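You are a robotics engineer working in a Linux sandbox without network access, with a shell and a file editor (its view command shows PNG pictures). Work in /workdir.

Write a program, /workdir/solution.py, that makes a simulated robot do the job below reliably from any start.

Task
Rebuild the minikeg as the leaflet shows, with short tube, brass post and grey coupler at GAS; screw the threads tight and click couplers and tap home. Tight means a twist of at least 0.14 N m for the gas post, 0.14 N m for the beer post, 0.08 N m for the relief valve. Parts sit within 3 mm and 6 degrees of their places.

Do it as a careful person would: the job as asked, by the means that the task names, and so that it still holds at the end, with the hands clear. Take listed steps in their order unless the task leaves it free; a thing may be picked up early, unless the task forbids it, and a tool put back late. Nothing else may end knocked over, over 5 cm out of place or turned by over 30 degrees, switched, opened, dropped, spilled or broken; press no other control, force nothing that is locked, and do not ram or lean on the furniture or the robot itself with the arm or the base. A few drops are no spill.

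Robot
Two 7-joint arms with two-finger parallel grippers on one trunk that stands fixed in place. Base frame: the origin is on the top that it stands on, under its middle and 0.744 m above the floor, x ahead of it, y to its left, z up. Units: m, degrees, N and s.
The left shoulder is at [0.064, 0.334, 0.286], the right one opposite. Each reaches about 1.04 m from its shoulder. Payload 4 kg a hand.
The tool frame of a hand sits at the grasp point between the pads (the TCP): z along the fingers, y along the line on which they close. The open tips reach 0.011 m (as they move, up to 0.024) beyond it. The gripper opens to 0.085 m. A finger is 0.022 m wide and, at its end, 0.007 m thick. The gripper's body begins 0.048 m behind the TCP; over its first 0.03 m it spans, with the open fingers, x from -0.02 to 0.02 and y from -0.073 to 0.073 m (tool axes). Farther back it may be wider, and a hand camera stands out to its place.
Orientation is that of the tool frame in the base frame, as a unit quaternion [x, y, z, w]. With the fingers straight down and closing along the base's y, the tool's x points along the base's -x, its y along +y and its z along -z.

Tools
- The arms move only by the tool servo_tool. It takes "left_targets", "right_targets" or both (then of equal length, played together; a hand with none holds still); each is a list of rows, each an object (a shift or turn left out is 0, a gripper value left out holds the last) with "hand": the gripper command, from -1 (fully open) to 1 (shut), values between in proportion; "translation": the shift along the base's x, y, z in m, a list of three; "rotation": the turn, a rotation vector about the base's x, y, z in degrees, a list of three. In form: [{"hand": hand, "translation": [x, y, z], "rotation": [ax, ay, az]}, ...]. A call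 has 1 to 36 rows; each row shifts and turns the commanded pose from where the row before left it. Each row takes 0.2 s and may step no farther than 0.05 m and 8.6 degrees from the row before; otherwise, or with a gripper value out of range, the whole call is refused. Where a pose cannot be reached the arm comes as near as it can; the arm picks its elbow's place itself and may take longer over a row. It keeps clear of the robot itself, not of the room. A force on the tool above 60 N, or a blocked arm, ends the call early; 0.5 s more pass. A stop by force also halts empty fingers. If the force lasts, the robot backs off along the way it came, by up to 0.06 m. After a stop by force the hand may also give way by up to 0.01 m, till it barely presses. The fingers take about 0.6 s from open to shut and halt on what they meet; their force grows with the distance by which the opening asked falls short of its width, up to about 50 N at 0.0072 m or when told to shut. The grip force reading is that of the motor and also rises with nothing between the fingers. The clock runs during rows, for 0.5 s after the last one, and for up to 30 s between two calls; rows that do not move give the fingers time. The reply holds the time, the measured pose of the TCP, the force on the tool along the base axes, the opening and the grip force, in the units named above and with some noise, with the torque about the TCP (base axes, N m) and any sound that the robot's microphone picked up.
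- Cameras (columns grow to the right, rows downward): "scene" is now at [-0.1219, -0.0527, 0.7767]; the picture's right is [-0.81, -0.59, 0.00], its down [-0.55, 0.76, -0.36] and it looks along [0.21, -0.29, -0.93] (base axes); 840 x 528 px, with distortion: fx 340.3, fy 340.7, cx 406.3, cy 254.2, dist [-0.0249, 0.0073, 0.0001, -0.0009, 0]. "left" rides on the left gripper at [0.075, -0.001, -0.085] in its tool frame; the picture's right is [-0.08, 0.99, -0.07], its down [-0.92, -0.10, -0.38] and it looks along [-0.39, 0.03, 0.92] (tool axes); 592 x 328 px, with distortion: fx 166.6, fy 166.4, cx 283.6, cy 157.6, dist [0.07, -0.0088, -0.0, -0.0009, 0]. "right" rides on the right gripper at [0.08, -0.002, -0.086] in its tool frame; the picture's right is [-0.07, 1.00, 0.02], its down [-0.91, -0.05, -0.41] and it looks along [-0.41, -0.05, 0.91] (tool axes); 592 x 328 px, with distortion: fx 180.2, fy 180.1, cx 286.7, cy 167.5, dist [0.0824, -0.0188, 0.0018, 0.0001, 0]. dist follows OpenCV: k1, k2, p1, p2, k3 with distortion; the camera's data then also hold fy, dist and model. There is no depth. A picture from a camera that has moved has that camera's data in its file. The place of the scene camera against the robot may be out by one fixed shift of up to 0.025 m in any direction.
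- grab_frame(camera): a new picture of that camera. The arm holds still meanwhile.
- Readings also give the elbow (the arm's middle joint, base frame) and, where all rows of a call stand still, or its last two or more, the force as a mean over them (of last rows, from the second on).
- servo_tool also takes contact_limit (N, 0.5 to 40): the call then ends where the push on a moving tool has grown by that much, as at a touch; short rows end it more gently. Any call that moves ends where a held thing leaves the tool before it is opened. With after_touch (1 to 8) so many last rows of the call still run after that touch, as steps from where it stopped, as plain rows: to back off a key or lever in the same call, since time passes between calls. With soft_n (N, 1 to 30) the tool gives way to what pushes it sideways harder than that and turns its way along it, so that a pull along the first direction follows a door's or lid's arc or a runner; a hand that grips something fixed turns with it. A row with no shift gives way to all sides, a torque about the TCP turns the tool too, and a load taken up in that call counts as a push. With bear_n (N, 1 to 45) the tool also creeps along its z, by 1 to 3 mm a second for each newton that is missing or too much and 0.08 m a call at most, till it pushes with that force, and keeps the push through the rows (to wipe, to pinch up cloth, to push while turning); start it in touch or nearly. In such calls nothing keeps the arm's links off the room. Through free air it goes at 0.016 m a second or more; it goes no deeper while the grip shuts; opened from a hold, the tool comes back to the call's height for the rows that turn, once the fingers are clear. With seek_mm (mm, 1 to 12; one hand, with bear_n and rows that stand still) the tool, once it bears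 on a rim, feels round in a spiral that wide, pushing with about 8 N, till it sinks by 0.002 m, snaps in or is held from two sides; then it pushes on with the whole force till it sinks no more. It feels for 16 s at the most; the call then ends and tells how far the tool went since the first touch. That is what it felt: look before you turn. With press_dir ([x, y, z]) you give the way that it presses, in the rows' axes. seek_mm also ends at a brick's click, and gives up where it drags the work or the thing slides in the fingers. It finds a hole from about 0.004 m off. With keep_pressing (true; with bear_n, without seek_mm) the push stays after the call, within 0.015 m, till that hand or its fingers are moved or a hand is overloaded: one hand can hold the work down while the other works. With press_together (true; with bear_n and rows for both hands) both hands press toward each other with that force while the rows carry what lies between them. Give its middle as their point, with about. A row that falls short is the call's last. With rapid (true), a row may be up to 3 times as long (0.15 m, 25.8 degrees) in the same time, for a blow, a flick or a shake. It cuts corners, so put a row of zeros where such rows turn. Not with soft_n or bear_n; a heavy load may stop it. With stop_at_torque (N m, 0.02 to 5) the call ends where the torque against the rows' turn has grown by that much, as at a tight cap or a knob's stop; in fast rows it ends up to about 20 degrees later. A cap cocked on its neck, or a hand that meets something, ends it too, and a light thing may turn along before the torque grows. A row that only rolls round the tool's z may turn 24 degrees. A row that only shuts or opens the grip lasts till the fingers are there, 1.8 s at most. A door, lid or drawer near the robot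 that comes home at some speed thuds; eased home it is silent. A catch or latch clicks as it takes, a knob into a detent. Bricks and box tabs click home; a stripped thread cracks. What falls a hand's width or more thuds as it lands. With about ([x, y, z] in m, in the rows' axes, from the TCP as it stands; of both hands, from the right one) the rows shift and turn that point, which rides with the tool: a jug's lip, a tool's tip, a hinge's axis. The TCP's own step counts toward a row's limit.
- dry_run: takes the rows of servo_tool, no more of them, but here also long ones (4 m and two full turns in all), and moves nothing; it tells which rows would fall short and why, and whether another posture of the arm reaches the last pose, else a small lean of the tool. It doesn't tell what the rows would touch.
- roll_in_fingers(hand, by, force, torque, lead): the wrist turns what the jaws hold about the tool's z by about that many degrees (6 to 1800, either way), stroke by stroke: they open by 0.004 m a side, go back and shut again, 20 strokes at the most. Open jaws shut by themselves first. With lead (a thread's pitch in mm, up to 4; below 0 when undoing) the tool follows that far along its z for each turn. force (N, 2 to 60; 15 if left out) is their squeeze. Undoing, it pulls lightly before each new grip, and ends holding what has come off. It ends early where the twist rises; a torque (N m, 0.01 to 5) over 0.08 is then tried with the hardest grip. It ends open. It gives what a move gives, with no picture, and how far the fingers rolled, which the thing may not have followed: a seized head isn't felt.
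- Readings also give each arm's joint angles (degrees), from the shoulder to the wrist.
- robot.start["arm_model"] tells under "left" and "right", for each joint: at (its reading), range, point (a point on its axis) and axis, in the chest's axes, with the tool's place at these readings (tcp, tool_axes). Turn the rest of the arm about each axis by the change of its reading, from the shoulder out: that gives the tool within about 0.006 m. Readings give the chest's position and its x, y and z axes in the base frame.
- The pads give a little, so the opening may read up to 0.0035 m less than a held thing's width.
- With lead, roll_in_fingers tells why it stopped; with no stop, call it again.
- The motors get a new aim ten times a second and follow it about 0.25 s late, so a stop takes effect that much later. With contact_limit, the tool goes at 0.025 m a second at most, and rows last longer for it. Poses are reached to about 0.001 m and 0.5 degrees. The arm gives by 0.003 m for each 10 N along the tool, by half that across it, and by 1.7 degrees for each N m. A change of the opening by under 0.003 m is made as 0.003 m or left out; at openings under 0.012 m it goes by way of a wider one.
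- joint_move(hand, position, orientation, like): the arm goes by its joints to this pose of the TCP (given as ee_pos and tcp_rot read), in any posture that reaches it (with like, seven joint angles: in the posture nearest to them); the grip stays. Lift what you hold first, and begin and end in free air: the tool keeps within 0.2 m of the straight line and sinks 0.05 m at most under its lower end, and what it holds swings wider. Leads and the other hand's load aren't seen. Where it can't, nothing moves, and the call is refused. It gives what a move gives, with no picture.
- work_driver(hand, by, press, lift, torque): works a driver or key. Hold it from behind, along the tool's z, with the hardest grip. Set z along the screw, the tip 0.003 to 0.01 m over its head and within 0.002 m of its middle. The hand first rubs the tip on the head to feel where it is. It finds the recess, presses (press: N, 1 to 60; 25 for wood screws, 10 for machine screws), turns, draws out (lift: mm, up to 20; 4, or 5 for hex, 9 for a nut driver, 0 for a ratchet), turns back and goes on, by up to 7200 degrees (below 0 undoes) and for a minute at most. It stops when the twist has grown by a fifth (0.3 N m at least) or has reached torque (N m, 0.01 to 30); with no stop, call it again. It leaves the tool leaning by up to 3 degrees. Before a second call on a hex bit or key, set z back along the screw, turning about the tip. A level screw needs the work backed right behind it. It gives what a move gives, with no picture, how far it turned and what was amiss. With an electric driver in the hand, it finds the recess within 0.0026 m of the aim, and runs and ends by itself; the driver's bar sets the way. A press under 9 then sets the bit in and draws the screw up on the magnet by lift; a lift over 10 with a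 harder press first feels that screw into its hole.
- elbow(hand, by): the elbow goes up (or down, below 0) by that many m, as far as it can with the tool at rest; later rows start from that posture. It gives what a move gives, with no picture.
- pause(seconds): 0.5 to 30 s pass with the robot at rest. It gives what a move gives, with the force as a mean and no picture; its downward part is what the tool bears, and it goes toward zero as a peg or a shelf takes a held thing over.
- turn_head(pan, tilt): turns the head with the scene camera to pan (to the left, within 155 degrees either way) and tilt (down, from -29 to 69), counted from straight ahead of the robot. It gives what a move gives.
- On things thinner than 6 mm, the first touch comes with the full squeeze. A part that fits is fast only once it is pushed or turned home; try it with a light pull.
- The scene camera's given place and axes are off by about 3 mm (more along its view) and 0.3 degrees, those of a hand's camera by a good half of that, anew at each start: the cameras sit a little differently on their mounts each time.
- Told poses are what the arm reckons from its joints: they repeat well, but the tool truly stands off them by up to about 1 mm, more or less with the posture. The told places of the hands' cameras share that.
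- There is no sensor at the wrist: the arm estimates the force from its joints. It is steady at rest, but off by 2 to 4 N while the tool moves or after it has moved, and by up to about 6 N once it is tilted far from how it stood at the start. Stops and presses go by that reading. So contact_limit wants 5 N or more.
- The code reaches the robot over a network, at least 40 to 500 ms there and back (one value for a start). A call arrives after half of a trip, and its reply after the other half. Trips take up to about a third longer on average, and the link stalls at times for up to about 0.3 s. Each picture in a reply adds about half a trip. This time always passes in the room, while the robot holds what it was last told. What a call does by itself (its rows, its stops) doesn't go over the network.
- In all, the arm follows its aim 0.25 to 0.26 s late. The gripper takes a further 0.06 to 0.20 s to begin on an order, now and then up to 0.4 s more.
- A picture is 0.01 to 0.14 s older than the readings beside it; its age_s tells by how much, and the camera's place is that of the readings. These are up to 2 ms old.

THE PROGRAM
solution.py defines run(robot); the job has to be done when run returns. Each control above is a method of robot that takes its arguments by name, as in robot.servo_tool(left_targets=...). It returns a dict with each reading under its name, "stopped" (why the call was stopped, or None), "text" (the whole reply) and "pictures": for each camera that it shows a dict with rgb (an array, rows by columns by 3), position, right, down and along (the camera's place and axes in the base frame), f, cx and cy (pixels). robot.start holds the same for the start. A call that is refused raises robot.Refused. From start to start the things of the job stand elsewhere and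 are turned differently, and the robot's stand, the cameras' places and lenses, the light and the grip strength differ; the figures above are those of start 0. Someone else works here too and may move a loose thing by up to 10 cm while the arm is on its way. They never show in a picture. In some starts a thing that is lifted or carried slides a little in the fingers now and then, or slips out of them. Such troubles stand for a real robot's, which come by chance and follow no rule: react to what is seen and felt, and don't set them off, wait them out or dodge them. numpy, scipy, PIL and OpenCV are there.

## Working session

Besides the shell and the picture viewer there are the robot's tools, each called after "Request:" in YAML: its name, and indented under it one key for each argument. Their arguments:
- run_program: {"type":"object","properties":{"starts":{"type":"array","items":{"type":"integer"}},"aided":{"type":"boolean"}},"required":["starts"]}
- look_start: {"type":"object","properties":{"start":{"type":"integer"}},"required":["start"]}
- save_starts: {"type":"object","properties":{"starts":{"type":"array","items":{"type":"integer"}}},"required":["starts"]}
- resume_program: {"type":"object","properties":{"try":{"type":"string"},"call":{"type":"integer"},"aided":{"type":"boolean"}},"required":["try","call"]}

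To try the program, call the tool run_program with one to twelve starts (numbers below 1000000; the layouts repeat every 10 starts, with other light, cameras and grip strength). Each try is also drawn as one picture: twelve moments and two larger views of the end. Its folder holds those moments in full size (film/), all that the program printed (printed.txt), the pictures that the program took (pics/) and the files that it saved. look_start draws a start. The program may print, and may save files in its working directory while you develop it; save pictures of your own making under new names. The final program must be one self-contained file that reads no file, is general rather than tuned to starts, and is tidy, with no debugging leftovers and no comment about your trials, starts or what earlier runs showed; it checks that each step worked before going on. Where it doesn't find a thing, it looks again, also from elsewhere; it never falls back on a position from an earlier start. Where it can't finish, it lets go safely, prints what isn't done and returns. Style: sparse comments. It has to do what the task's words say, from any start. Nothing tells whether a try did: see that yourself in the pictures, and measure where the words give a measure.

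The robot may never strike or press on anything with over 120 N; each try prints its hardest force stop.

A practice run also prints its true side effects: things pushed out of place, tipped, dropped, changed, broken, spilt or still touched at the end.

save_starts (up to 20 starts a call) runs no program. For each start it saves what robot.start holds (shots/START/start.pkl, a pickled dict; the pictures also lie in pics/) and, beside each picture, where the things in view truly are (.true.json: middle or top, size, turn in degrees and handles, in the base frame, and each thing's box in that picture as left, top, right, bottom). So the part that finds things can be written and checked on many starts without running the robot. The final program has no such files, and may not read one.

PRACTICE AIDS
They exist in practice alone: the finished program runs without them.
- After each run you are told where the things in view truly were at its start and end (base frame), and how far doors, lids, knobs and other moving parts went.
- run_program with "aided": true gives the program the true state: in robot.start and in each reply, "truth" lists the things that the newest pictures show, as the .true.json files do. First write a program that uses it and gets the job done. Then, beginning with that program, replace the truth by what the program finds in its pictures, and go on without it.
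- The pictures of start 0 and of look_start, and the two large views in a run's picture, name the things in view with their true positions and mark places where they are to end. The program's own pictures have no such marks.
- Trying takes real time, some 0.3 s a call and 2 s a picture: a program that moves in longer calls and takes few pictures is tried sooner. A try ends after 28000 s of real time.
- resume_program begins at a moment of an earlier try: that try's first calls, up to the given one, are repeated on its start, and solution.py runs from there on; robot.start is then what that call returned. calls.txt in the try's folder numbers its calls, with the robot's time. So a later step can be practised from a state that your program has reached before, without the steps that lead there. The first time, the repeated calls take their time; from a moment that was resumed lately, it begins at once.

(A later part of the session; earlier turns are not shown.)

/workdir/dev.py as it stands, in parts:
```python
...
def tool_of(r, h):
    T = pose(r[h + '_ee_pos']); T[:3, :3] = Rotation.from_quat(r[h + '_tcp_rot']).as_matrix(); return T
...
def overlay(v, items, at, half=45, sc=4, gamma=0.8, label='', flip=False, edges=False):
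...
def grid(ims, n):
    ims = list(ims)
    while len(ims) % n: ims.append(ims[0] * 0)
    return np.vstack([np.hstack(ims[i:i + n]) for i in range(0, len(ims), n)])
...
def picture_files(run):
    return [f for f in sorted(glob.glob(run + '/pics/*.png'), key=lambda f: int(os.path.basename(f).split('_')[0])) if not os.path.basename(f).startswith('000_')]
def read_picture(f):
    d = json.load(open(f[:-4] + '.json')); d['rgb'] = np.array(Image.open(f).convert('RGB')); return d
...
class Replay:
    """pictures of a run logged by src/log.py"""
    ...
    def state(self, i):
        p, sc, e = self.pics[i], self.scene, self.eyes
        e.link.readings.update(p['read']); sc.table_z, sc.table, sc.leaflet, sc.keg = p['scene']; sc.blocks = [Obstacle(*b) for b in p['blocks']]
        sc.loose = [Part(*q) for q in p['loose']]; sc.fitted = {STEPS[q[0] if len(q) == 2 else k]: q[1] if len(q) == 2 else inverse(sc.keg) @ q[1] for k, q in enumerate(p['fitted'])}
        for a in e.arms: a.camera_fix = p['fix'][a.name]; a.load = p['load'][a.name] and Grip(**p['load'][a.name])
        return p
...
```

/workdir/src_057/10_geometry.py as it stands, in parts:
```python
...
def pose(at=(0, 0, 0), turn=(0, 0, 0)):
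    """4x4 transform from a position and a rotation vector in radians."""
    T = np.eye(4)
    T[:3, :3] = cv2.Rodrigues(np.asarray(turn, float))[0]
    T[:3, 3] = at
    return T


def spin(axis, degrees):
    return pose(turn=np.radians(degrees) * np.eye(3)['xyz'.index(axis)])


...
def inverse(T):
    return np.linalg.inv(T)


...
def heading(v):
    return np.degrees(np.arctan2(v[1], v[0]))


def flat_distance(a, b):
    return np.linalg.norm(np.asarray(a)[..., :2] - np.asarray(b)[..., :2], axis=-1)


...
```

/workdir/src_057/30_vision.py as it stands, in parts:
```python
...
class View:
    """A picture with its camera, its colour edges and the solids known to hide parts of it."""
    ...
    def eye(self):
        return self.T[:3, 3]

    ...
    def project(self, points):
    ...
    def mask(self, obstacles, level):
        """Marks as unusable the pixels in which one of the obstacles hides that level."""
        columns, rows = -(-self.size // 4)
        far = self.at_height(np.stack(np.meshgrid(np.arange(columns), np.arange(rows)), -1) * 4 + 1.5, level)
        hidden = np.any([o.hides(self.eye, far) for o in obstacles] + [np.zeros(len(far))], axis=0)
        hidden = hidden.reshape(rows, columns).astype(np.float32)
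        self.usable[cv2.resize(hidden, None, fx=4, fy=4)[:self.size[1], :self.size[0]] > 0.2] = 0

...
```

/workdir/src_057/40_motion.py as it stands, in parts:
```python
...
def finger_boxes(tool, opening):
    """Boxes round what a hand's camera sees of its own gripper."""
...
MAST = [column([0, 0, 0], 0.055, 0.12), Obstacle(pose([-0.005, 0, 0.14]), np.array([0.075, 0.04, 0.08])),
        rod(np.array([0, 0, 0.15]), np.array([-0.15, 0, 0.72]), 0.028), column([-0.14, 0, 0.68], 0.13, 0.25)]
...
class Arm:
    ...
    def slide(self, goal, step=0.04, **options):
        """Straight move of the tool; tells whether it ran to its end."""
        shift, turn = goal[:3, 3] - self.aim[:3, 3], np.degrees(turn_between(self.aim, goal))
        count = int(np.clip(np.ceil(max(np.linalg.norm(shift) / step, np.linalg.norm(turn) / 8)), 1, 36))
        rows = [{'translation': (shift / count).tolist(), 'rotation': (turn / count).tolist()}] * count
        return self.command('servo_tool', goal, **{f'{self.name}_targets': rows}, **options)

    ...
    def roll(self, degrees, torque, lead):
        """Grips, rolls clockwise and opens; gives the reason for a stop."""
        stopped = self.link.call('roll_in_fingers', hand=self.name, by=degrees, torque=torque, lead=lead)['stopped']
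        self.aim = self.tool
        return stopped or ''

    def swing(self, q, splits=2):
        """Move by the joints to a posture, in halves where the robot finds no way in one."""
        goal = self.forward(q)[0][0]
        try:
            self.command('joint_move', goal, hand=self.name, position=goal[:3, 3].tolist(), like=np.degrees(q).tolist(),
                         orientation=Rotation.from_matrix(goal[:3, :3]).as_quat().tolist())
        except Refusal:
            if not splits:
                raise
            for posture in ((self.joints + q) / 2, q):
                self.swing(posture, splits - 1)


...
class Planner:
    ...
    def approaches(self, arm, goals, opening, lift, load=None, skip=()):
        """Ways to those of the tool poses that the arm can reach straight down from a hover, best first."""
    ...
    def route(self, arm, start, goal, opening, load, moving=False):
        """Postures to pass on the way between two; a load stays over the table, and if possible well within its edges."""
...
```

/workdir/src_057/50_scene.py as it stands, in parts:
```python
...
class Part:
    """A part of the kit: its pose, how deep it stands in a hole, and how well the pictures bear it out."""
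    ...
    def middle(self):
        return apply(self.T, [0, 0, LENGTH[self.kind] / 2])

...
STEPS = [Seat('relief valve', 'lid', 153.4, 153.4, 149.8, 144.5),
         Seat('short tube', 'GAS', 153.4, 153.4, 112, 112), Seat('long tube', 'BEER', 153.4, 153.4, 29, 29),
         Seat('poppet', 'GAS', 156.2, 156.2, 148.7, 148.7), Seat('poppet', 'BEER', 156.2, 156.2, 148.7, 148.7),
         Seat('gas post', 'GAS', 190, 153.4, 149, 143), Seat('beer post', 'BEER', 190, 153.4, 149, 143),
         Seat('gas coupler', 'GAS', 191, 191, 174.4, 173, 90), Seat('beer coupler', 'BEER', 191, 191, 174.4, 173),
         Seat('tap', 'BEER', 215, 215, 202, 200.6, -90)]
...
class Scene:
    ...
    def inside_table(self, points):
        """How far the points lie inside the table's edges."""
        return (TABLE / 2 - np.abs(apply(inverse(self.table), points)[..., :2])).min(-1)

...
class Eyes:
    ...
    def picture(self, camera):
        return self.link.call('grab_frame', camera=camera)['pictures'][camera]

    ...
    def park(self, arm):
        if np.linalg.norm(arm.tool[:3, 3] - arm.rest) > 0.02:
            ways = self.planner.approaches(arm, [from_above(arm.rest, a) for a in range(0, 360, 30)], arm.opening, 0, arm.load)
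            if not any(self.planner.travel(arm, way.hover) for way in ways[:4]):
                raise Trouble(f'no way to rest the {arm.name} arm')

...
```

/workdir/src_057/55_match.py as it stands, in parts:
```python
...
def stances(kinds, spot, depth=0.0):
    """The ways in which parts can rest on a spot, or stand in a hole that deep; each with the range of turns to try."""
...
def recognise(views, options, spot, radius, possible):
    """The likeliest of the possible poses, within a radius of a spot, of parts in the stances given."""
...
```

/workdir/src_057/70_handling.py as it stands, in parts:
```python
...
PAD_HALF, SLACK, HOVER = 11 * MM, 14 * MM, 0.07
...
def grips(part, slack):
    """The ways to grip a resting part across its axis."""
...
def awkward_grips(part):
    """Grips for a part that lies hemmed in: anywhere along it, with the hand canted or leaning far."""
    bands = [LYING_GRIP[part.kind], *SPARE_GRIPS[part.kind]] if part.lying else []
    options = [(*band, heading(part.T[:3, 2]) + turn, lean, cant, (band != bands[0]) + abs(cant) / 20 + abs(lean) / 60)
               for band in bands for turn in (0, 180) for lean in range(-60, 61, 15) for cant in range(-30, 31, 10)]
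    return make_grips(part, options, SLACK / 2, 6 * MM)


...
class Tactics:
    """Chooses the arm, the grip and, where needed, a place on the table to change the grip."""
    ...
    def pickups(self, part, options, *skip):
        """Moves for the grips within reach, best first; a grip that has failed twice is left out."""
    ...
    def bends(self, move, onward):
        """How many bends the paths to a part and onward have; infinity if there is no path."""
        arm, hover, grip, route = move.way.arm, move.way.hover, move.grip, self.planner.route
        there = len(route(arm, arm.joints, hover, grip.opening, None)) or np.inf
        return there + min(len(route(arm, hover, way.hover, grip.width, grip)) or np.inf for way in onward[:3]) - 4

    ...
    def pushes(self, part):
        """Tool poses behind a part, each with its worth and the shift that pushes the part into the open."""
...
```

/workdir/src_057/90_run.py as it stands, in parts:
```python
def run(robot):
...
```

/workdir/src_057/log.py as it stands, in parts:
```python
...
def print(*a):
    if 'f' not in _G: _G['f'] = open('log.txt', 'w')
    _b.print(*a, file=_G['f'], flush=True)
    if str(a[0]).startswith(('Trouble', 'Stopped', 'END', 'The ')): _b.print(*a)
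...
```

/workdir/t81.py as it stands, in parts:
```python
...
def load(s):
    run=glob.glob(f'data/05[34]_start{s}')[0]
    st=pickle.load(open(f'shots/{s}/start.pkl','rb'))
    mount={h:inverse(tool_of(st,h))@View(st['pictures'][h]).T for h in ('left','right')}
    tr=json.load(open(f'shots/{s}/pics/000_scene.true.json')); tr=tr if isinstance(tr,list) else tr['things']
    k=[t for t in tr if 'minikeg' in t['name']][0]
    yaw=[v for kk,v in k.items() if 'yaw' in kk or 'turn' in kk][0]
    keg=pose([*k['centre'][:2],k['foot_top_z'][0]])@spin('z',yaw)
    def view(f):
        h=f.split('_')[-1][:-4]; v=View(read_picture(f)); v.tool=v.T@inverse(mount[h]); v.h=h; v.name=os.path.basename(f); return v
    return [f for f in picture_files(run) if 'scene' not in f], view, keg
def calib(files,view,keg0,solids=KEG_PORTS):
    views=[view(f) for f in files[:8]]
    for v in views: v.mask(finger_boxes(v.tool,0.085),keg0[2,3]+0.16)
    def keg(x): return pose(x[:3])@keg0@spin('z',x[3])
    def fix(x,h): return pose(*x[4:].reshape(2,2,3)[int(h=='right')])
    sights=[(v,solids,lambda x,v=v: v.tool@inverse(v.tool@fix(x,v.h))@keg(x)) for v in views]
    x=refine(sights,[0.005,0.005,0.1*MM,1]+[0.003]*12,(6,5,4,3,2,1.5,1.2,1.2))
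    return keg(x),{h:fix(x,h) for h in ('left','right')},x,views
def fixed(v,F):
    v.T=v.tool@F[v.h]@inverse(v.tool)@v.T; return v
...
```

```bash
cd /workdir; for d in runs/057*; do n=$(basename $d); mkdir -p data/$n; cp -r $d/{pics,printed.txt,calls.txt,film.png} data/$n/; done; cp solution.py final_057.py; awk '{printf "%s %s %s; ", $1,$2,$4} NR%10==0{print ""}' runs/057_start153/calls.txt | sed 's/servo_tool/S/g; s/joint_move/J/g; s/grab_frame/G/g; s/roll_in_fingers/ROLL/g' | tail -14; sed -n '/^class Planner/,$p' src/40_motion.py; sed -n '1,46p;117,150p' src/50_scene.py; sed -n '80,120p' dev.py
```

```text
511 1154.0 S; 512 1162.1 ROLL; 513 1166.0 S; 514 1174.1 ROLL; 515 1177.8 S; 516 1186.2 ROLL; 517 1190.1 S; 518 1198.3 ROLL; 519 1202.1 S; 520 1210.3 ROLL; 
521 1214.1 S; 522 1225.6 ROLL; 523 1226.4 S; 524 1228.1 S; 525 1228.2 G; 526 1230.4 J; 527 1230.5 G; 528 1235.0 S; 529 1237.5 J; 530 1240.4 J; 
531 1242.9 J; 532 1245.6 J; 533 1248.0 J; 534 1250.5 J; 535 1252.9 J; 536 1254.7 J; 537 1254.8 G; 538 1257.2 J; 539 1259.4 J; 540 1259.5 G; 
541 1264.1 J; 542 1267.4 J; 543 1267.5 G; 544 1270.9 J; 545 1273.0 J; 546 1274.1 J; 547 1274.2 G; 548 1278.0 J; 549 1280.2 J; 550 1280.3 G; 
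551 1284.9 S; 552 1289.7 J; 553 1289.8 G; 554 1291.5 J; 555 1295.7 J; 556 1296.8 J; 557 1297.0 G; 558 1299.9 J; 559 1302.9 J; 560 1305.8 J; 
561 1307.5 J; 562 1307.6 G; 563 1310.5 J; 564 1312.0 J; 565 1312.1 G; 566 1314.9 J; 567 1315.0 G; 568 1319.7 S; 569 1323.7 J; 570 1327.4 J; 
571 1327.5 G; 572 1329.9 J; 573 1332.0 J; 574 1332.2 G; 575 1336.6 J; 576 1339.8 J; 577 1340.0 G; 578 1343.4 J; 579 1345.5 J; 580 1346.7 J; 
581 1346.8 G; 582 1349.7 J; 583 1351.8 J; 584 1353.9 J; 585 1354.1 G; 586 1359.3 S; 587 1362.9 J; 588 1365.0 J; 589 1365.1 G; 590 1366.8 J; 
591 1369.6 J; 592 1371.9 J; 593 1373.5 J; 594 1373.7 G; 595 1376.7 J; 596 1379.4 J; 597 1382.2 J; 598 1383.8 J; 599 1383.9 G; 600 1386.9 J; 
601 1388.4 J; 602 1388.5 G; 603 1391.6 J; 604 1391.7 G; 605 1397.1 S; 606 1401.0 J; 607 1404.7 J; 608 1404.9 G; 609 1407.3 J; 610 1409.5 J; 
611 1409.5 G; 612 1414.1 J; 613 1417.4 J; 614 1417.5 G; 615 1421.0 J; 616 1423.1 J; 617 1424.2 J; 618 1424.4 G; 619 1428.2 J; 620 1430.4 J; 
621 1430.5 G; 622 1435.6 S; 623 1437.8 J; 624 1442.4 J; 625 1442.5 G; 626 1444.8 J; 627 1447.9 J; 628 1450.1 J; 629 1451.2 J; 630 1451.3 G; 
631 1454.5 J; 632 1454.7 G; 633 1459.2 S; 634 1462.3 J; 635 1462.4 G; 636 1464.8 J; 637 1467.0 J; 638 1467.1 G; 639 1471.4 J; 640 1474.2 J; 
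641 1474.4 G; 642 1477.2 J; 643 1478.6 J; 644 1478.7 G; 645 1480.2 S; 646 1482.7 J; 647 1485.0 J; 648 1487.3 J; 649 1489.6 J; class Planner:
    """Finds postures and paths that keep an arm clear of what is known to be in the room."""

    def __init__(self, arms, scene):
        self.arms, self.scene = arms, scene
        self.random, self.waypoints = np.random.default_rng(0), {arm: [] for arm in arms}

    def other(self, arm):
        return self.arms[1 - self.arms.index(arm)]

    def gaps(self, points, skip, more=()):
        """Distance from each point to the table or the nearest thing on it."""
        gaps = points[..., 2] - self.scene.table_z
        low, high = points.reshape(-1, 3).min(0, initial=9), points.reshape(-1, 3).max(0, initial=-9)
        for obstacle in [*self.scene.obstacles(skip), *MAST, *more]:
            if obstacle.distance((low + high) / 2) < np.linalg.norm(high - low) / 2 + 0.1:
                gaps = np.minimum(gaps, obstacle.distance(points))
        return gaps

    def hand_fits(self, goals, opening, skip=()):
        """Whether there is room for the hand alone at each tool pose."""
        balls = hand_balls(opening)
        centres = balls[:, :3] @ goals[..., :3, :3].swapaxes(-1, -2) + goals[..., None, :3, 3]
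        return (self.gaps(centres, skip) > balls[:, 3]).all(-1)

    def clearance(self, arm, q, opening, load=None, skip=(), moving=False):
        """For each posture, the smallest gap at the pads and load, and the smallest gap elsewhere."""
        centres, radii = arm.balls(q, opening, load)
        hand = len(radii) - 13
        gaps = self.gaps(centres, skip, [column(self.other(arm).base, 0.055, 0.33)] + self.other(arm).limbs()[1:] * moving)
        gaps[:, :hand + 1] = np.minimum(gaps[:, :hand + 1], column(arm.base, 0.06, 0.34).distance(centres[:, :hand + 1]))
        upper = np.linalg.norm(centres[:, :hand, None] - centres[:, None, -7:], axis=-1).min(2) - 0.062
        gaps[:, :hand] = np.minimum(gaps[:, :hand], upper)
        gaps -= radii
        fine = np.r_[:PAD_BALLS, len(hand_balls(opening)):hand]
        return gaps[:, fine].min(1), np.delete(gaps[:, :-2], fine, 1).min(1)

    def approaches(self, arm, goals, opening, lift, load=None, skip=()):
        """Ways to those of the tool poses that the arm can reach straight down from a hover, best first."""
        goals = np.reshape(goals, (-1, 4, 4))
        swivels = np.radians([0, 30, -30, 65, -65])
        near = np.flatnonzero(np.linalg.norm(goals[:, :3, 3] - 0.31 * goals[:, :3, 2] - arm.pivots[1], axis=1) < 0.75)
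        near = near[self.hand_fits(goals[near], opening, skip)]
        index, swivel = np.tile(near, len(swivels)), np.repeat(swivels, len(near))
        if not len(index):
            return []
        q, ok = arm.solve(goals[index], arm.seeds(goals[index], swivel))
        index, q = index[ok], q[ok]
        if not len(index):
            return []
        hover, ok = arm.solve(pose(lift * UP) @ goals[index], q, 7)
        ok &= (np.abs(hover - q).max(1) < 1.0) & (np.minimum(q[:, 5], hover[:, 5]) > np.radians(10))
        index, q, hover = index[ok], q[ok], hover[ok]
        if not len(index):
            return []
        steps = np.linspace(0, 1, 2 + int(lift / 0.03))[:, None, None] if lift else np.zeros((1, 1, 1))
        fine, wide = self.clearance(arm, (q + steps * (hover - q)).reshape(-1, 7), opening, None, skip)
        fine, wide = fine.reshape(len(steps), -1).min(0), wide.reshape(len(steps), -1).min(0)
        ok = (fine > 0) & (wide > 0.002) if lift else (fine > 0.018) & (wide > 0.008)
        if load is not None:
            ok &= self.clearance(arm, hover, opening, load, skip)[0] > 0.003
        to_limit = np.degrees(np.minimum(np.minimum(q, hover) - arm.low, arm.high - np.maximum(q, hover)))
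        cost = (0.25 * np.abs(hover - arm.joints).max(1) + 0.5 * np.abs(q[:, 2]) + (np.clip(1 - to_limit / 25, 0, 1) ** 2).sum(1)
                + 3 * np.clip(1 - wide / 0.03, 0, 1) ** 2 + np.clip(1 - q[:, 5] / 0.5, 0, 1))
        order = [i for i in np.argsort(cost) if ok[i]]
        best = {index[i]: i for i in reversed(order)}
        return [Approach(arm, index[i], goals[index[i]], hover[i], q[i], cost[i]) for i in order if best[index[i]] == i]

    def detours(self, arm, start, goal, count):
        """Postures over those given and between them, with the hand higher."""
        shares = np.r_[[0] * 3, [1] * 3, [0.5] * 3, np.clip(self.random.uniform(-0.3, 1.3, count), 0, 1)][:, None]
        shifts = np.vstack([np.outer([0.05, 0.12, 0.2] * 3, UP), self.random.uniform([-0.15, -0.15, 0.03], [0.15, 0.15, 0.35], (count, 3))])
        seeds = start + shares * (goal - start)
        poses, (first, last) = arm.forward(seeds)[0], arm.forward([start, goal])[0][:, :3, 3]
        poses[:, :3, 3] = first + shares * (last - first) + shifts
        found, ok = arm.solve(poses, seeds)
        return found[ok & (np.abs(found - seeds).max(1) < 2)]

    def route(self, arm, start, goal, opening, load, moving=False):
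        """Postures to pass on the way between two; a load stays over the table, and if possible well within its edges."""
        ends = np.array([start, goal])
        levers = np.array([0.6, 0.6, 0.3, 0.55, 0.25, 0.33, 0.1])

        def gaps(q):
            return np.minimum(*self.clearance(arm, q, opening, load, moving=moving))
        end_gaps, end_places = gaps(ends), arm.forward(ends)[0][:, :3, 3]

        def free(q, margin):
            places = arm.forward(q)[0][:, :3, 3]
            apart = np.linalg.norm(places[:, None] - end_places, axis=2)
            clear = gaps(q) > np.minimum(margin, (np.minimum(end_gaps, 0.02) - 0.003 + 0.2 * apart).min(1))
            inside = self.scene.inside_table
            return clear & (load is None or inside(places) > min(10 * margin - 0.07, inside(end_places).min() - margin))

        def joined(a, b, margin):
            return free(np.linspace(a, b, 8 + int(np.linalg.norm((a - b) * levers) / 0.015)), margin).all()

        if joined(*ends, 0.025):
            return ends
        for count, margin in ((12, 0.025), (40, 0.018), (70, 0.008), (120, 0.008)):
            vias = np.vstack([ends, self.detours(arm, *ends, count), *self.waypoints[arm][-30:] * (count > 40)])
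            nodes = vias[free(vias, margin)]
            lengths = np.linalg.norm((nodes[:, None] - nodes) * levers, axis=2) + 0.08
            for share in (0.5, 0.25, 0.75):
                a, b = np.nonzero(np.triu(np.isfinite(lengths)))
                blocked = ~free(nodes[a] + share * (nodes[b] - nodes[a]), margin)
                lengths[a[blocked], b[blocked]] = lengths[b[blocked], a[blocked]] = np.inf
            while (onward := dijkstra(lengths, indices=1, return_predecessors=True)[1])[0] >= 0:
                path = [0]
                while path[-1] != 1 and joined(nodes[path[-1]], nodes[onward[path[-1]]], margin):
                    path.append(onward[path[-1]])
                if path[-1] == 1:
                    self.waypoints[arm].extend(nodes[path[1:]])
                    return nodes[path]
                lengths[path[-1], onward[path[-1]]] = lengths[onward[path[-1]], path[-1]] = np.inf
        return []

    def travel(self, arm, goal):
        """Moves the arm to a posture, if a path leads there."""
        path = self.route(arm, arm.joints, goal, arm.opening, arm.load, moving=True)
        for a, b in zip(path, path[1:]):
            hops = int((np.abs(b - a) / np.r_[[0.8] * 6, 2]).max()) + 1
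            for q in np.linspace(a, b, hops + 1)[1:]:
                if np.abs(q - arm.joints).max() > 0.005:
                    arm.swing(q)
        return len(path) > 0


def from_above(at, direction):
    """Tool pose with the fingers down and the camera's side toward a direction in degrees."""
    return pose(at) @ spin('z', direction) @ spin('x', 180)


# ---------------------------------------------------------------- what is known of the room

@dataclass(eq=False)
class Part:
    """A part of the kit: its pose, how deep it stands in a hole, and how well the pictures bear it out."""
    kind: str
    T: np.ndarray
    buried: float = 0.0
    share: float = 0.0
    evidence: float = 0.0
    yellow: float = 0.0

    @cached_property
    def solids(self):
        if self.lying and self.kind in HIGHLIGHTS:
            return HIGHLIGHTS[self.kind]
        return SHAPES[self.kind] + [Solid([(-1, 17), (self.buried / MM, 17)], 'hole', weight=0)] * bool(self.buried)

    @property
    def lying(self):
        return abs(self.T[2, 2]) < 0.8

    @property
    def sprawls(self):
        return self.lying and self.kind == 'long tube'

    @property
    def middle(self):
        return apply(self.T, [0, 0, LENGTH[self.kind] / 2])

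    @property
    def spine(self):
        return apply(self.T, np.outer(np.linspace(0.1, 0.9, 5), LENGTH[self.kind] * UP))

    @property
    def foot(self):
        """Height of the lowest point."""
        return min(apply(self.T, s.corners)[:, 2].min() for s in SHAPES[self.kind] if s.paint != 'hole')

    def obstacles(self, margin=0.0):
        return rods(SHAPES[self.kind], self.T, margin)


@dataclass(frozen=True)

    def obstacles(self, skip=()):
        found = self.furniture() + self.unknown
        if self.keg is not None:
            found += [column(apply(self.keg, place), 9 * MM, (BOSS_TOP - 0.5) * MM) for place in PORTS.values()] + rods(BAIL, self.keg, 0)
        if self.leaflet is not None:
            back = np.sign(self.table[:3, 0] @ -self.leaflet[:3, 0])
            found.append(Obstacle(self.table @ pose([back * (TABLE[0] / 2 + 0.48), 0, 0]), np.array([0.5, 2, 2])))
        return found + [o for part in self.loose + self.fitted_parts(skip) if part not in skip for o in part.obstacles(1.5 * MM)]

    def bodies(self):
        """The solids and poses of the table, the blocks and the keg."""
        slab = Obstacle(raised(self.table, -MM), np.array([*TABLE / 2, MM]))
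        return [([box(-b.half / MM, b.half / MM)], b.T) for b in [slab] + self.blocks] + [(KEG + BAIL, self.keg)]

    def ground(self, point):
        """The spot under a point on the table, on a block or on the keg."""
        tops = [o.T[2, 3] + o.half[2] for o in self.blocks + [column(self.keg[:3, 3], 0.085, KEG_TOP)]
                if o.distance(np.array([*point[:2], o.T[2, 3]])) < 0]
        return np.array([*point[:2], max([self.table_z] + [top for top in tops if top < point[2]])])

    def pushed(self, part, shift):
        """Where a part comes to rest after a level push; a little farther on if it goes over an edge."""
        start, end = self.ground(part.middle), self.ground(part.middle + shift)
        return replace(part, T=pose(end - start + 0.25 * (start[2] - end[2]) * unit(shift)) @ part.T)


SWEEP_RANGE = 0.38


def sight_angle(picture, tool):
    """Degrees between the tool's z and the middle of the free part of a hand camera's picture."""
    along = tool[:3, :3].T @ picture['along']
    upper_edge = np.degrees(np.arctan2(-along[0], along[2]) - np.arctan(picture['cy'] / picture['f']))
    if 'scene' in rec: scene.table_z, scene.table, scene.leaflet, scene.keg = rec['scene']
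    return r, eyes, rec

def load_new(run, want=lambda p: True):
    """views of an e5 data set, masked as the program would; and the scene"""
    r, eyes, rec = sim(run); files = picture_files(run); assert len(files) == len(rec['pics']); out = []
    for a in eyes.arms: a.camera_fix = rec['fix'][a.name]
    for f, p in zip(files, rec['pics']):
        if p['camera'] == 'scene' or not want(p): continue
        eyes.link.readings.update(p['read']); eyes.picture = lambda c: read_picture(f)
        v = eyes.from_hand(eyes.arms[p['camera'] == 'right'], eyes.scene.table_z); v.tag, v.truth, v.file = p['tag'], p['truth'], f; out.append(v)
    return out, eyes.scene
def load_closeups(run):
    V, scene = load_new(run, lambda p: '[' in p['tag']); scene.blocks = [Obstacle(*b) for b in pickle.load(open(run + '/blocks.pkl', 'rb'))]
    for t in layout_truth(run):
        W = [v for v in V if v.tag == t['name'] + str(t['centre'])]
        if W and 'block' not in t['name']: yield KIND.get(t['name'], t['name']), t, W, scene
def staged(run):
    r, eyes, rec = sim(run); scene = eyes.scene; scene.blocks = [Obstacle(*b) for b in pickle.load(open(run + '/blocks.pkl', 'rb'))]
    F = pickle.load(open('/workdir/fits0.pkl', 'rb')) + pickle.load(open('/workdir/fits1.pkl', 'rb'))
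    for f in F:
        if f[0] == run:
            if f[1] == f[2]: scene.loose.append(Part(f[1], f[3], f[4]))
            else:
                t = [t for t in layout_truth(run) if t['name'] == f[1]][0]; scene.loose.append(Part(f[1], pose([*t['centre'][:2], scene.table_z]) @ resting(f[1], 90, 0)))
    for a in eyes.arms: eyes.park(a)
    return r, eyes

class Replay:
    """pictures of a run logged by src/log.py"""
    def __init__(self, run):
        self.run = run; self.r, self.eyes, self.rec = sim(run); self.scene = self.eyes.scene; self.files = picture_files(run); self.pics = self.rec['pics'][:len(self.files)]
    def state(self, i):
        p, sc, e = self.pics[i], self.scene, self.eyes
        e.link.readings.update(p['read']); sc.table_z, sc.table, sc.leaflet, sc.keg = p['scene']; sc.blocks = [Obstacle(*b) for b in p['blocks']]
        sc.loose = [Part(*q) for q in p['loose']]; sc.fitted = {STEPS[q[0] if len(q) == 2 else k]: q[1] if len(q) == 2 else inverse(sc.keg) @ q[1] for k, q in enumerate(p['fitted'])}
        for a in e.arms: a.camera_fix = p['fix'][a.name]; a.load = p['load'][a.name] and Grip(**p['load'][a.name])
        return p
    def view(self, i, level=None, fix_from=None):
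        p = self.state(i); e = self.eyes; e.picture = lambda c: read_picture(self.files[i])
        if fix_from is not None:
```

View /workdir/runs/057_start153/film.png

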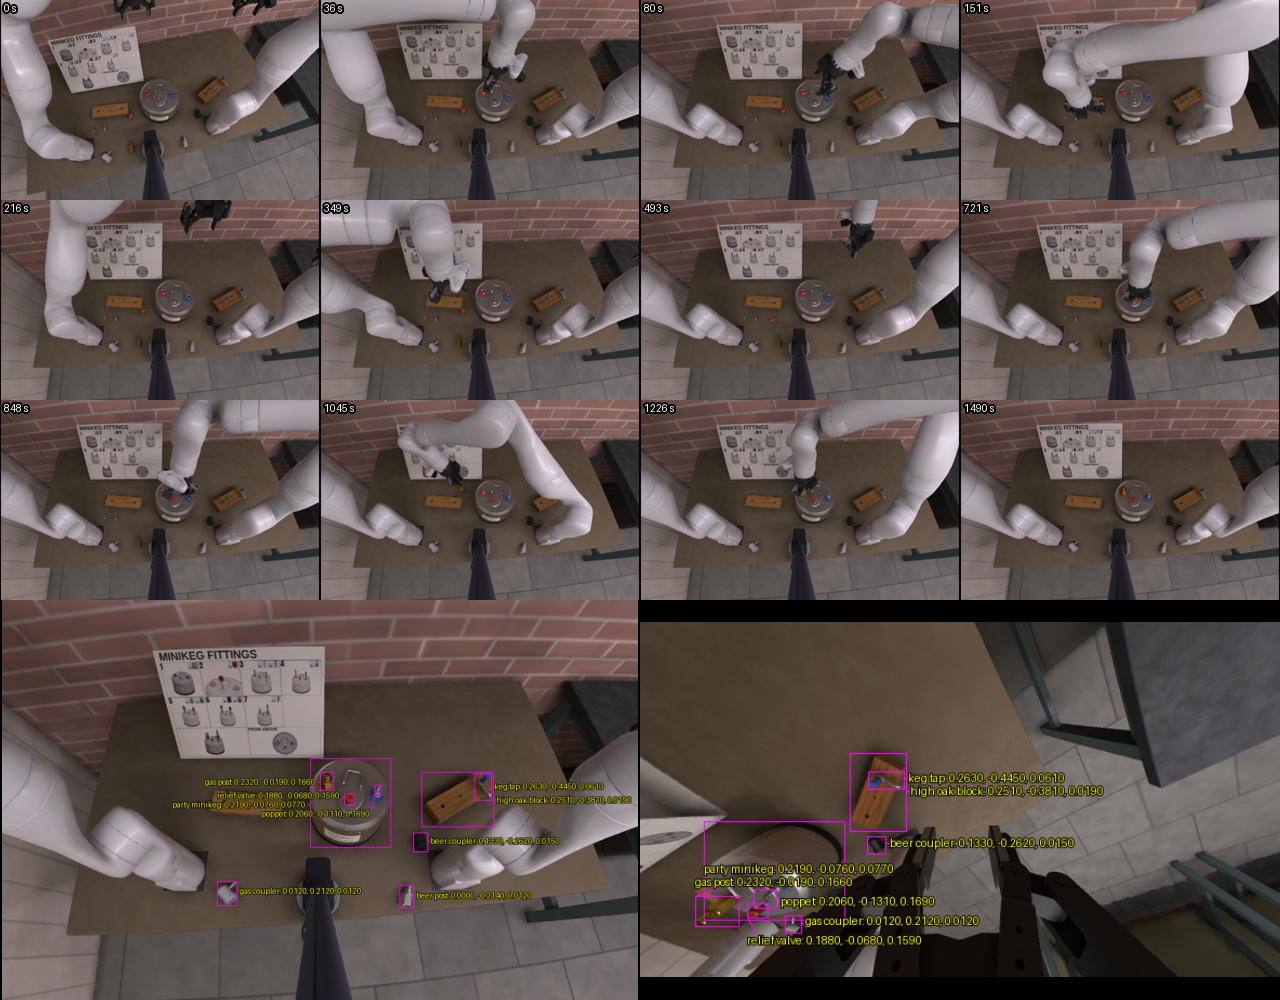

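```bash
cd /workdir && sed -n '120,150p' dev.py; cat > t83.py <<'E'
from dev import *
import time
R=Replay('data/050_start133')
i=[k for k,p in enumerate(R.pics) if len(p['fitted'])==6][0]
R.state(i); sc=R.scene; e=R.eyes
for a in e.arms: a.load=None; a.aim=a.tool; e.park(a)
print([(p.kind,p.middle) for p in sc.loose], sc.table_z)
old=[p for p in sc.loose if p.kind=='beer post'][0]; print(old.T)
sc.loose.remove(old)
part=Part('beer post',pose([0,-0.214,0])@spin('z',-9)@pose([*-old.middle[:2],0])@old.T); sc.loose.append(part)
tac=Tactics(e.planner); seat=STEPS[6]
if __name__=='__main__':
    print('inside',sc.inside_table(part.middle))
    for name,o in (('g',grips(part,SLACK)),('g2',grips(part,SLACK/2)),('awk',awkward_grips(part))):
        t=time.time(); m=tac.pickups(part,o); print(name,len(o),len(m),[(x.way.arm.name,round(x.grip.slant)) for x in m[:12]],time.time()-t)
        if m:
            for sch in (tac.to_seat,tac.to_stand,tac.to_lie):
                t=time.time(); r=sch(part,m,seat); print('  ',sch.__name__,len(r),[tac.bends(*x) for x in r[:6]],time.time()-t)
    t=time.time(); P=tac.pushes(part); print('pushes',len(P),time.time()-t, sorted({int(heading(p[2])//20*20) for p in P}))
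    t=time.time()
    for arm in e.arms:
        W=e.planner.approaches(arm,[p[1] for p in P],0,HOVER) if P else []
        print(arm.name,len(W),[len(e.planner.route(arm,arm.joints,w.hover,0,None)) for w in W[:5]],time.time()-t)
E
python3 t83.py
```

```text
        if fix_from is not None:
            for a in e.arms: a.camera_fix = self.pics[fix_from]['fix'][a.name]
        if p['camera'] == 'scene':
            self.r.turn_head = lambda **k: {}; v = e.from_head(0)
        else: v = e.from_hand(e.arms[p['camera'] == 'right'], self.scene.table_z if level is None else level)
        v.p = p; return v
    def find(self, tag): return [i for i, p in enumerate(self.pics) if p['tag'].endswith(tag)]
[('tap', array([ 0.28, -0.44,  0.06])), ('beer coupler', array([ 0.13, -0.26,  0.01])), ('beer post', array([ 0.01, -0.16,  0.01])), ('gas coupler', array([0.01, 0.22, 0.01]))] -0.00048579779401206156
[[-0.    0.1   1.   -0.02]
 [ 0.    1.   -0.1  -0.16]
 [-1.   -0.   -0.    0.01]
 [ 0.    0.    0.    1.  ]]
inside 0.03877807895008634
g 18 11 [('left', 90), ('left', 100), ('left', 110), ('left', 120), ('left', 120), ('left', 110), ('left', 130), ('right', 130), ('left', 130), ('left', 100), ('right', 120)] 0.06096029281616211
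   to_seat 0 [] 0.0004112720489501953
   to_stand 0 [] 0.014511585235595703
   to_lie 3 [4, 4, 3] 2.8970844745635986
g2 18 11 [('left', 90), ('left', 100), ('left', 110), ('left', 120), ('left', 120), ('left', 110), ('left', 130), ('right', 130), ('left', 130), ('left', 100), ('right', 120)] 0.06376457214355469
   to_seat 0 [] 0.0005247592926025391
   to_stand 0 [] 0.015459537506103516
   to_lie 3 [2, 3, 4] 3.482215642929077
awk 234 149 [('left', 90), ('left', 105), ('left', 90), ('left', 90), ('left', 90), ('left', 120), ('left', 75), ('left', 135), ('left', 105), ('left', 105), ('left', 120), ('left', 105)] 0.39446282386779785
   to_seat 0 [] 0.005683183670043945
   to_stand 1 [4] 2.2834482192993164
   to_lie 3 [3, 3, 2] 2.8940203189849854
pushes 17570 6.82944393157959 [-40, -20, 0, 20, 40, 60, 80, 100]
left 6556 [5, 4, 4, 3, 3] 29.55635976791382
right 3953 [4, 4, 3, 4, 3] 42.90719676017761
```

Request:
save_starts:
  starts: [153,156]

```text
shots/153: start.pkl, pics/000_scene.true.json, pics/000_right.true.json, pics/000_left.true.json
shots/156: start.pkl, pics/000_scene.true.json, pics/000_right.true.json, pics/000_left.true.json
```

```bash
cd /workdir && python3 - <<'E'
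from dev import *
F=picture_files('data/057_start153')[-36:-20]
ims=[]
for f in F:
    im=cv2.imread(f); im=(255*(im/255.)**0.7).astype(np.uint8); v=View(read_picture(f))
    for p,c in (([0,-0.214,0.012],(0,255,0)),([0.007,-0.158,0.012],(0,0,255))): cv2.circle(im,np.round(v.project(np.array(p))).astype(int).tolist(),3,c,1)
    cv2.putText(im,os.path.basename(f),(3,14),0,0.5,(0,255,255),1); ims.append(cv2.resize(im,None,fx=0.8,fy=0.8))
cv2.imwrite('v/t84.png',grid(ims,4))
E
cat src/55_match.py; sed -n '/^def busy_spots/,$p' src/56_room.py
```

```text
# ---------------------------------------------------------------- telling parts from pictures

# For each paint, a mix of the logarithms of red, green and blue, and how much it at least exceeds that of the surroundings.
PAINTS = {'red': ([1, -1, 0], 0.4), 'blue': ([-1, 0, 1], 0.4), 'brass': ([0, 1, -1], 0.22), 'steel': ([0, -1, 1], -0.22),
          'black': ([-1 / 3] * 3, 0.3), 'grey': ([1 / 3] * 3, -0.3)}
SURE, FOUND, GONE = 0.5, 0.34, 0.22
PERCH = 0.05


def tint(views, part, paint):
    """Logarithm of the colour of the part's solids of that paint, against that of the surroundings."""
    points = part.middle + disc(0.06, 0.01)
    around = np.vstack([sample(view.rgb, view.project(points[view.shows(points)])) for view in views] + [[110, 110, 110]])
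    return np.log((colour(views, part.solids, part.T, paint) + 5) / (np.median(around, axis=0) + 5))


def paint_margin(views, part, paint):
    """By how much the part's solids of that paint look the part; below zero if they do not."""
    mix, least = PAINTS[paint]
    return tint(views, part, paint) @ mix - least


def polish(views, part, shift, rise):
    """The part with its pose fitted to the edges, and with the evidence for it."""
    about = pose(part.middle) @ spin('z', heading(part.T[:3, 2]))
    start = inverse(about) @ part.T
    lean = 2 if part.sprawls and len(views) > 1 else 1e-3

    def place(x):
        return about @ pose(x[:3]) @ spin('z', x[3]) @ spin('y', x[4]) @ start
    T = place(refine([(view, part.solids, place) for view in views], [shift, shift, rise + lean * MM, 6, lean], (3, 2, 1.5, 1.2)))
    share, length = support(views, part.solids, T)
    paints = {solid.paint for solid in part.solids} & set(PAINTS)
    off_colour = sum(np.clip(0.075 - paint_margin(views, replace(part, T=T), paint) / 2, 0, 0.15) for paint in paints)
    yellow = tint(views, replace(part, T=T), part.solids[0].paint) @ PAINTS['brass'][0]
    return replace(part, T=T, share=share - off_colour / 2, evidence=length * (share - off_colour - 0.25), yellow=yellow)


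def stances(kinds, spot, depth=0.0):
    """The ways in which parts can rest on a spot, or stand in a hole that deep; each with the range of turns to try."""
    if depth:
        sinks = {kind: min(SINKS[kind], depth) for kind in kinds if kind in SINKS}
        return [(Part(kind, pose(spot - sink * UP), sink), 360 * (kind == 'tap')) for kind, sink in sinks.items()]
    return [(Part(kind, pose(spot + [end, 0, 0]) @ resting(kind, tilt, roll)), period)
            for kind in kinds for tilt, roll, period in RESTS[kind]
            for end in ((-0.055, 0, 0.055) if kind == 'long tube' and tilt else (0,))]


def leanings(spot, props):
    """The ways in which the long tube can lean from a spot on to one of the props."""
    found = []
    for tilt in np.r_[40:85:5, 95:145:5]:
        T = pose([0.055 * np.sin(np.radians(tilt)) * np.sign(90 - tilt), 0, 0]) @ resting('long tube', tilt, 0)
        parts = [Part('long tube', pose(spot) @ spin('z', yaw) @ T) for yaw in range(0, 360, 12)]
        spines = np.array([part.spine for part in parts])
        propped = np.abs(np.min([prop.distance(spines) for prop in props], (0, 2)) - 6 * MM) < 0.01
        found += [(part, 12) for part, near in zip(parts, propped | np.roll(propped, -1)) if near]
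    return found


def turned_tries(views, part, pivot, yaws, shifts):
    """The part at each of these turns with its best shift, the highest vote first."""
    tries = [best_shift(views, part.solids, pose(pivot) @ spin('z', yaw) @ pose(-pivot) @ part.T, shifts) for yaw in yaws]
    return [(vote, replace(part, T=T)) for vote, T in sorted(tries, key=lambda t: -t[0])]


def recognise(views, options, spot, radius, possible):
    """The likeliest of the possible poses, within a radius of a spot, of parts in the stances given."""
    pixel = 1 / max(view.scale(spot) for view in views)
    guesses = []
    for part, period in options:
        step = np.clip(np.degrees(8 * pixel / LENGTH[part.kind]), 4, 12)
        tries = turned_tries(views, part, spot, np.arange(0, max(period, 1), step), disc(radius, 1.8 * pixel))
        unlike = [t for t in tries if np.linalg.norm(turn_between(t[1].T, tries[0][1].T)) > 0.6]
        for _, rough in tries[:2] + unlike[:1]:
            yaws = step * np.linspace(-0.5, 0.5, 5 if period else 1)
            guesses += turned_tries(views, rough, rough.middle, yaws, disc(3 * pixel, 0.7 * pixel))[:1]
    guesses = sorted((guess for guess in guesses if possible(guess[1])), key=lambda guess: -guess[0])
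    rise = 2 * MM if radius > PERCH else 0.5 * MM
    return sorted((polish(views, part, 2 * MM, rise) for _, part in guesses[:10]), key=lambda part: -part.evidence)


def by_its_ends(views, part):
    """The long tube, slid along its line and turned end for end till its flange and its foot meet edges."""
    shifts = (disc(2 * MM, MM)[:, None] + np.outer(np.arange(-40, 40, 0.7) * MM, part.T[:3, 2])).reshape(-1, 3)
    both_ways = part.T, part.T @ pose(LENGTH[part.kind] * UP) @ spin('x', 180)
    return replace(part, T=max((best_shift(views, TUBE_ENDS, T, shifts) for T in both_ways), key=lambda found: found[0])[1])


def in_doubt(guesses):
    """Whether another kind of part, or one that points another way, explains the pictures almost as well."""
    best = guesses[0]
    return any(other.evidence > 0.8 * best.evidence and (other.kind != best.kind or degrees_between(other.T[:3, 2], best.T[:3, 2]) > 30)
               for other in guesses)
def busy_spots(views, scene, fixtures):
    """Places on the table, off the fixtures, where edges of all directions crowd in every view; the busiest first."""
    step = 0.003
    grid = level_grid([*scene.table[:2, 3], scene.table_z + 0.015], (0.8, 0.8), step)
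    total, count = np.zeros((2,) + grid.shape[:2], np.float32)
    clear = (scene.inside_table(grid) > 0.008) & np.all([o.distance(grid) > 0.008 for o in fixtures], 0)
    for view in views:
        seen = clear.copy()
        seen[clear] = view.shows(grid[clear], 0.42)
        if seen.any():
            strength = view.tensor[..., :1] + view.tensor[..., 2:]
            width = 0.008 * view.focal[0] / (view.eye[2] - scene.table_z)
            xx, xy, yy = sample(blur(view.tensor / (strength + 150), width), view.project(grid[seen])).T
            corners = (xx + yy) / 2 - 0.8 * np.hypot((xx - yy) / 2, xy) + 0.004
            total[seen] += np.log(np.maximum(corners / np.median(corners), 1))
            count += seen
    score = blur(total / (count + 1), 0.008 / step)
    return [(score[i], grid[i] - 0.015 * UP) for i in peaks(score, 5, 40) if score[i] > 0.3]
```

View /workdir/v/t84.png

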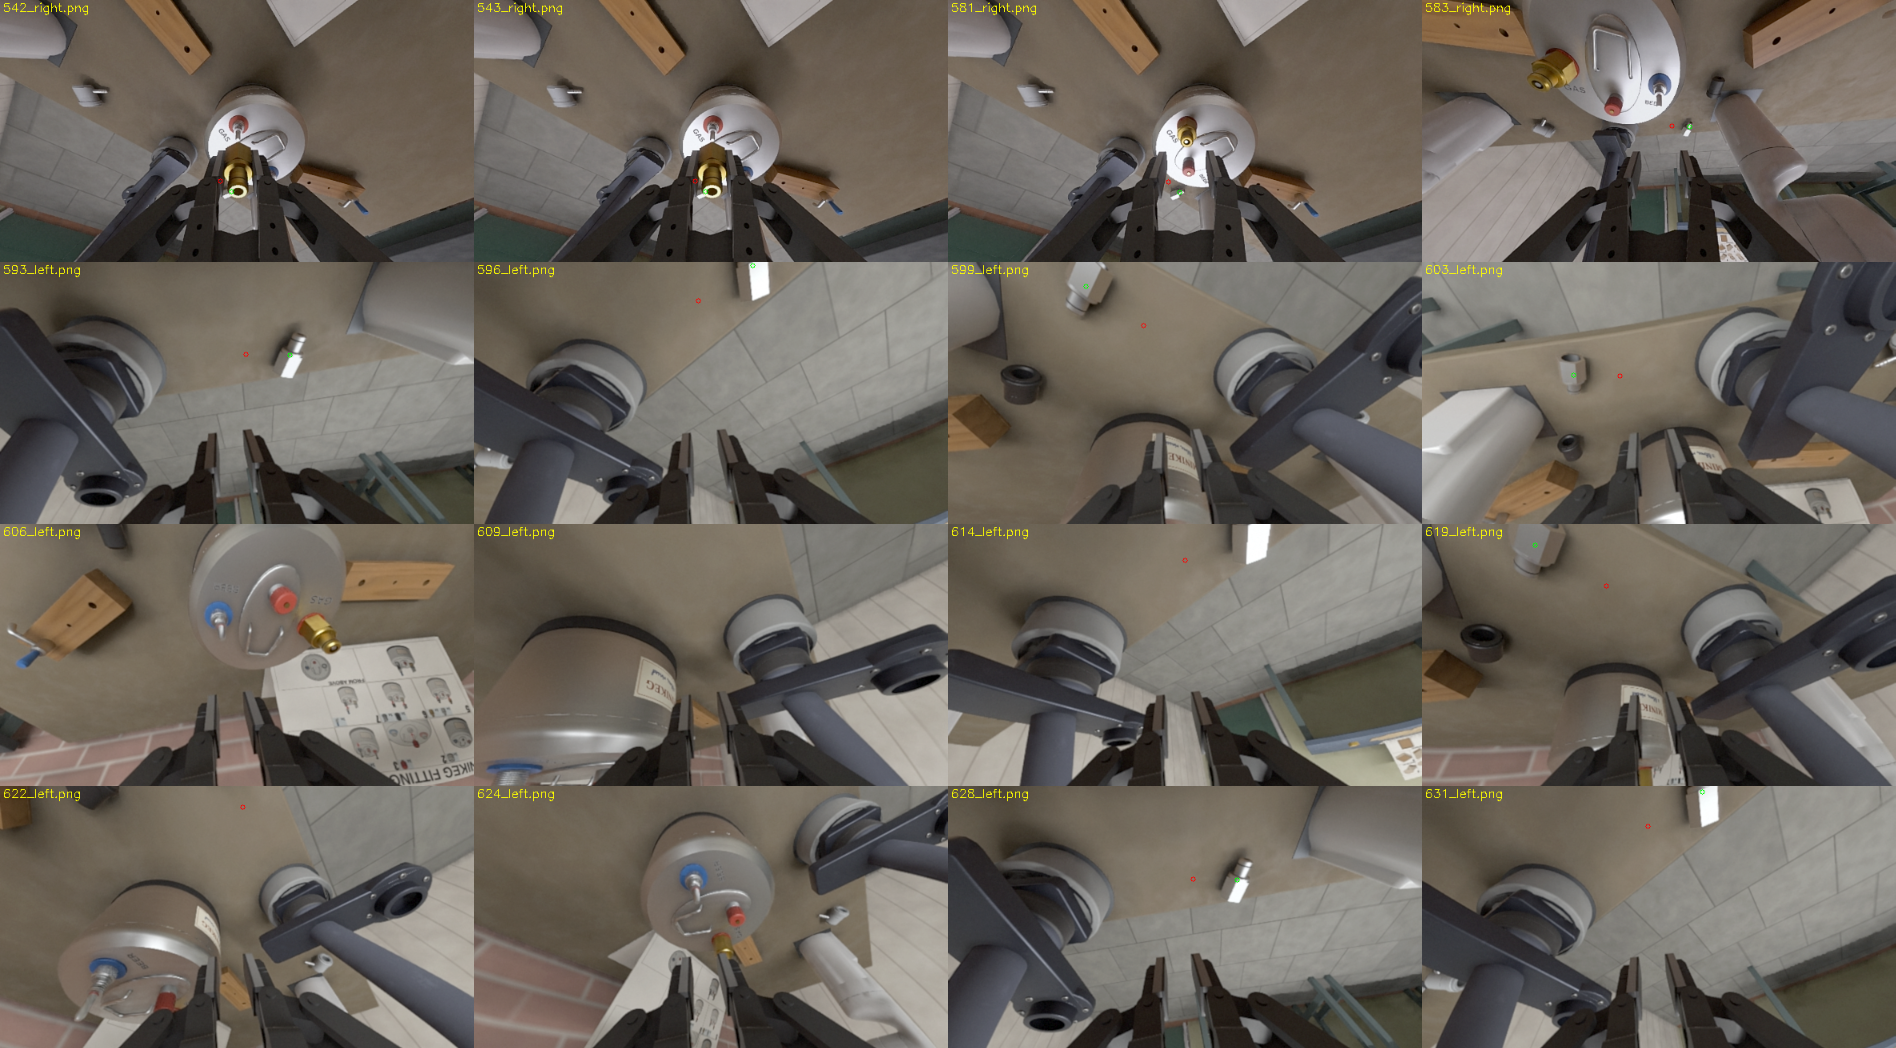

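```bash
cd /workdir; cat > t85.py <<'E'
from dev import *
import t81
def load(run):
    s=int(run.split('start')[-1])
    st=pickle.load(open(f'shots/{s}/start.pkl','rb'))
    mount={h:inverse(tool_of(st,h))@View(st['pictures'][h]).T for h in ('left','right')}
    k=[t for t in json.load(open(f'shots/{s}/pics/000_scene.true.json'))['things'] if 'minikeg' in t['name']][0]
    keg=pose([*k['centre'][:2],k['foot_top_z'][0]])@spin('z',k['yaw'])
    def view(f):
        h=f.split('_')[-1][:-4]; v=View(read_picture(f)); v.tool=v.T@inverse(mount[h]); v.h=h; v.name=os.path.basename(f); return v
    files=[f for f in picture_files(run) if 'scene' not in f]
    K,F,x,_=t81.calib(files,view,keg)
    def get(n,opening=0.04):
        v=t81.fixed(view([f for f in files if int(os.path.basename(f).split('_')[0])==n][0]),F)
        v.mask(finger_boxes(v.tool,opening)+MAST[:3],keg[2,3]+0.015); return v
    return files,get,K
if __name__=='__main__':
    files,get,K=load('data/057_start153')
    ims=[]
    for f in files:
        n=int(os.path.basename(f).split('_')[0]); d=read_picture(f); v=View(d)
        if n>200 and flat_distance(v.eye,[0,-0.13])<0.25 and v.eye[2]<0.33 and n<540:
            im=cv2.imread(f); im=(255*(im/255.)**0.7).astype(np.uint8)
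            for p,c in (([0,-0.214,0.012],(0,255,0)),([0.007,-0.158,0.012],(0,0,255))): cv2.circle(im,np.round(v.project(np.array(p))).astype(int).tolist(),3,c,1)
            cv2.putText(im,os.path.basename(f),(3,14),0,0.5,(0,255,255),1); ims.append(cv2.resize(im,None,fx=0.65,fy=0.65))
    print(len(ims), ' '.join(os.path.basename(f)[:5] for f in files))
    cv2.imwrite('v/t85.png',grid(ims[:25],5))
    z=K[2,3]
    for ns in ((596,599,603),(609,614,619,622),(628,631)):
        V=[get(n,0.02) for n in ns]
        spot=np.array([0,-0.075,z])
        g=recognise(V,stances(['beer post'],spot),spot,0.04,lambda p:True)
        print(ns,[(p.middle*1000,round(p.share,2),round(p.evidence)) for p in g[:3]])
        if len(ns)==4: cv2.imwrite('v/t85b.png',grid([overlay(v,[(g[0].solids,g[0].T)],g[0].middle,half=90,sc=2.5) for v in V],4))
E
python3 t85.py
```

```text
2 020_l 024_l 027_l 029_l 040_r 044_r 047_r 050_r 066_r 071_r 075_r 079_r 081_r 086_r 088_r 091_r 094_r 099_r 105_r 112_r 118_r 122_r 131_l 134_l 137_l 145_r 149_r 151_r 153_r 160_l 163_l 167_l 171_l 174_l 177_l 183_l 197_r 199_r 204_r 207_r 212_r 215_r 221_r 224_r 229_r 232_r 234_r 237_r 242_r 250_r 257_l 266_r 268_r 278_l 287_r 309_l 311_l 315_l 334_l 336_l 344_r 352_r 353_r 393_r 398_r 404_r 405_r 420_r 430_l 437_l 438_l 452_l 454_l 457_l 465_l 466_l 477_l 486_r 496_r 497_r 508_r 513_r 529_r 532_r 535_r 542_r 543_r 581_r 583_r 593_l 596_l 599_l 603_l 606_l 609_l 614_l 619_l 622_l 624_l 628_l 631_l 634_l 638_l 642_l 647_l 652_l 657_l 660_l 662_l 666_l 669_l 672_l 676_l 679_l 684_l 689_l 691_l 694_l 697_l 700_l 703_l
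(596, 599, 603) [(array([  0.43, -47.87,  22.99]), np.float64(0.54), 31), (array([  1.2 , -47.79,  22.98]), np.float64(0.56), 31), (array([ -7.65, -45.23,  11.98]), np.float64(0.36), 25)]
(609, 614, 619, 622) [(array([ -3.3 , -41.99,  12.05]), np.float64(0.49), 57), (array([  1.82, -42.06,  11.98]), np.float64(0.46), 48), (array([  1.82, -42.06,  11.98]), np.float64(0.46), 48)]
(628, 631) [(array([ -0.22, -48.23,  23.04]), np.float64(0.58), 28), (array([  1.77, -48.51,  23.05]), np.float64(0.57), 27), (array([  0.56, -48.49,  23.04]), np.float64(0.53), 24)]
```

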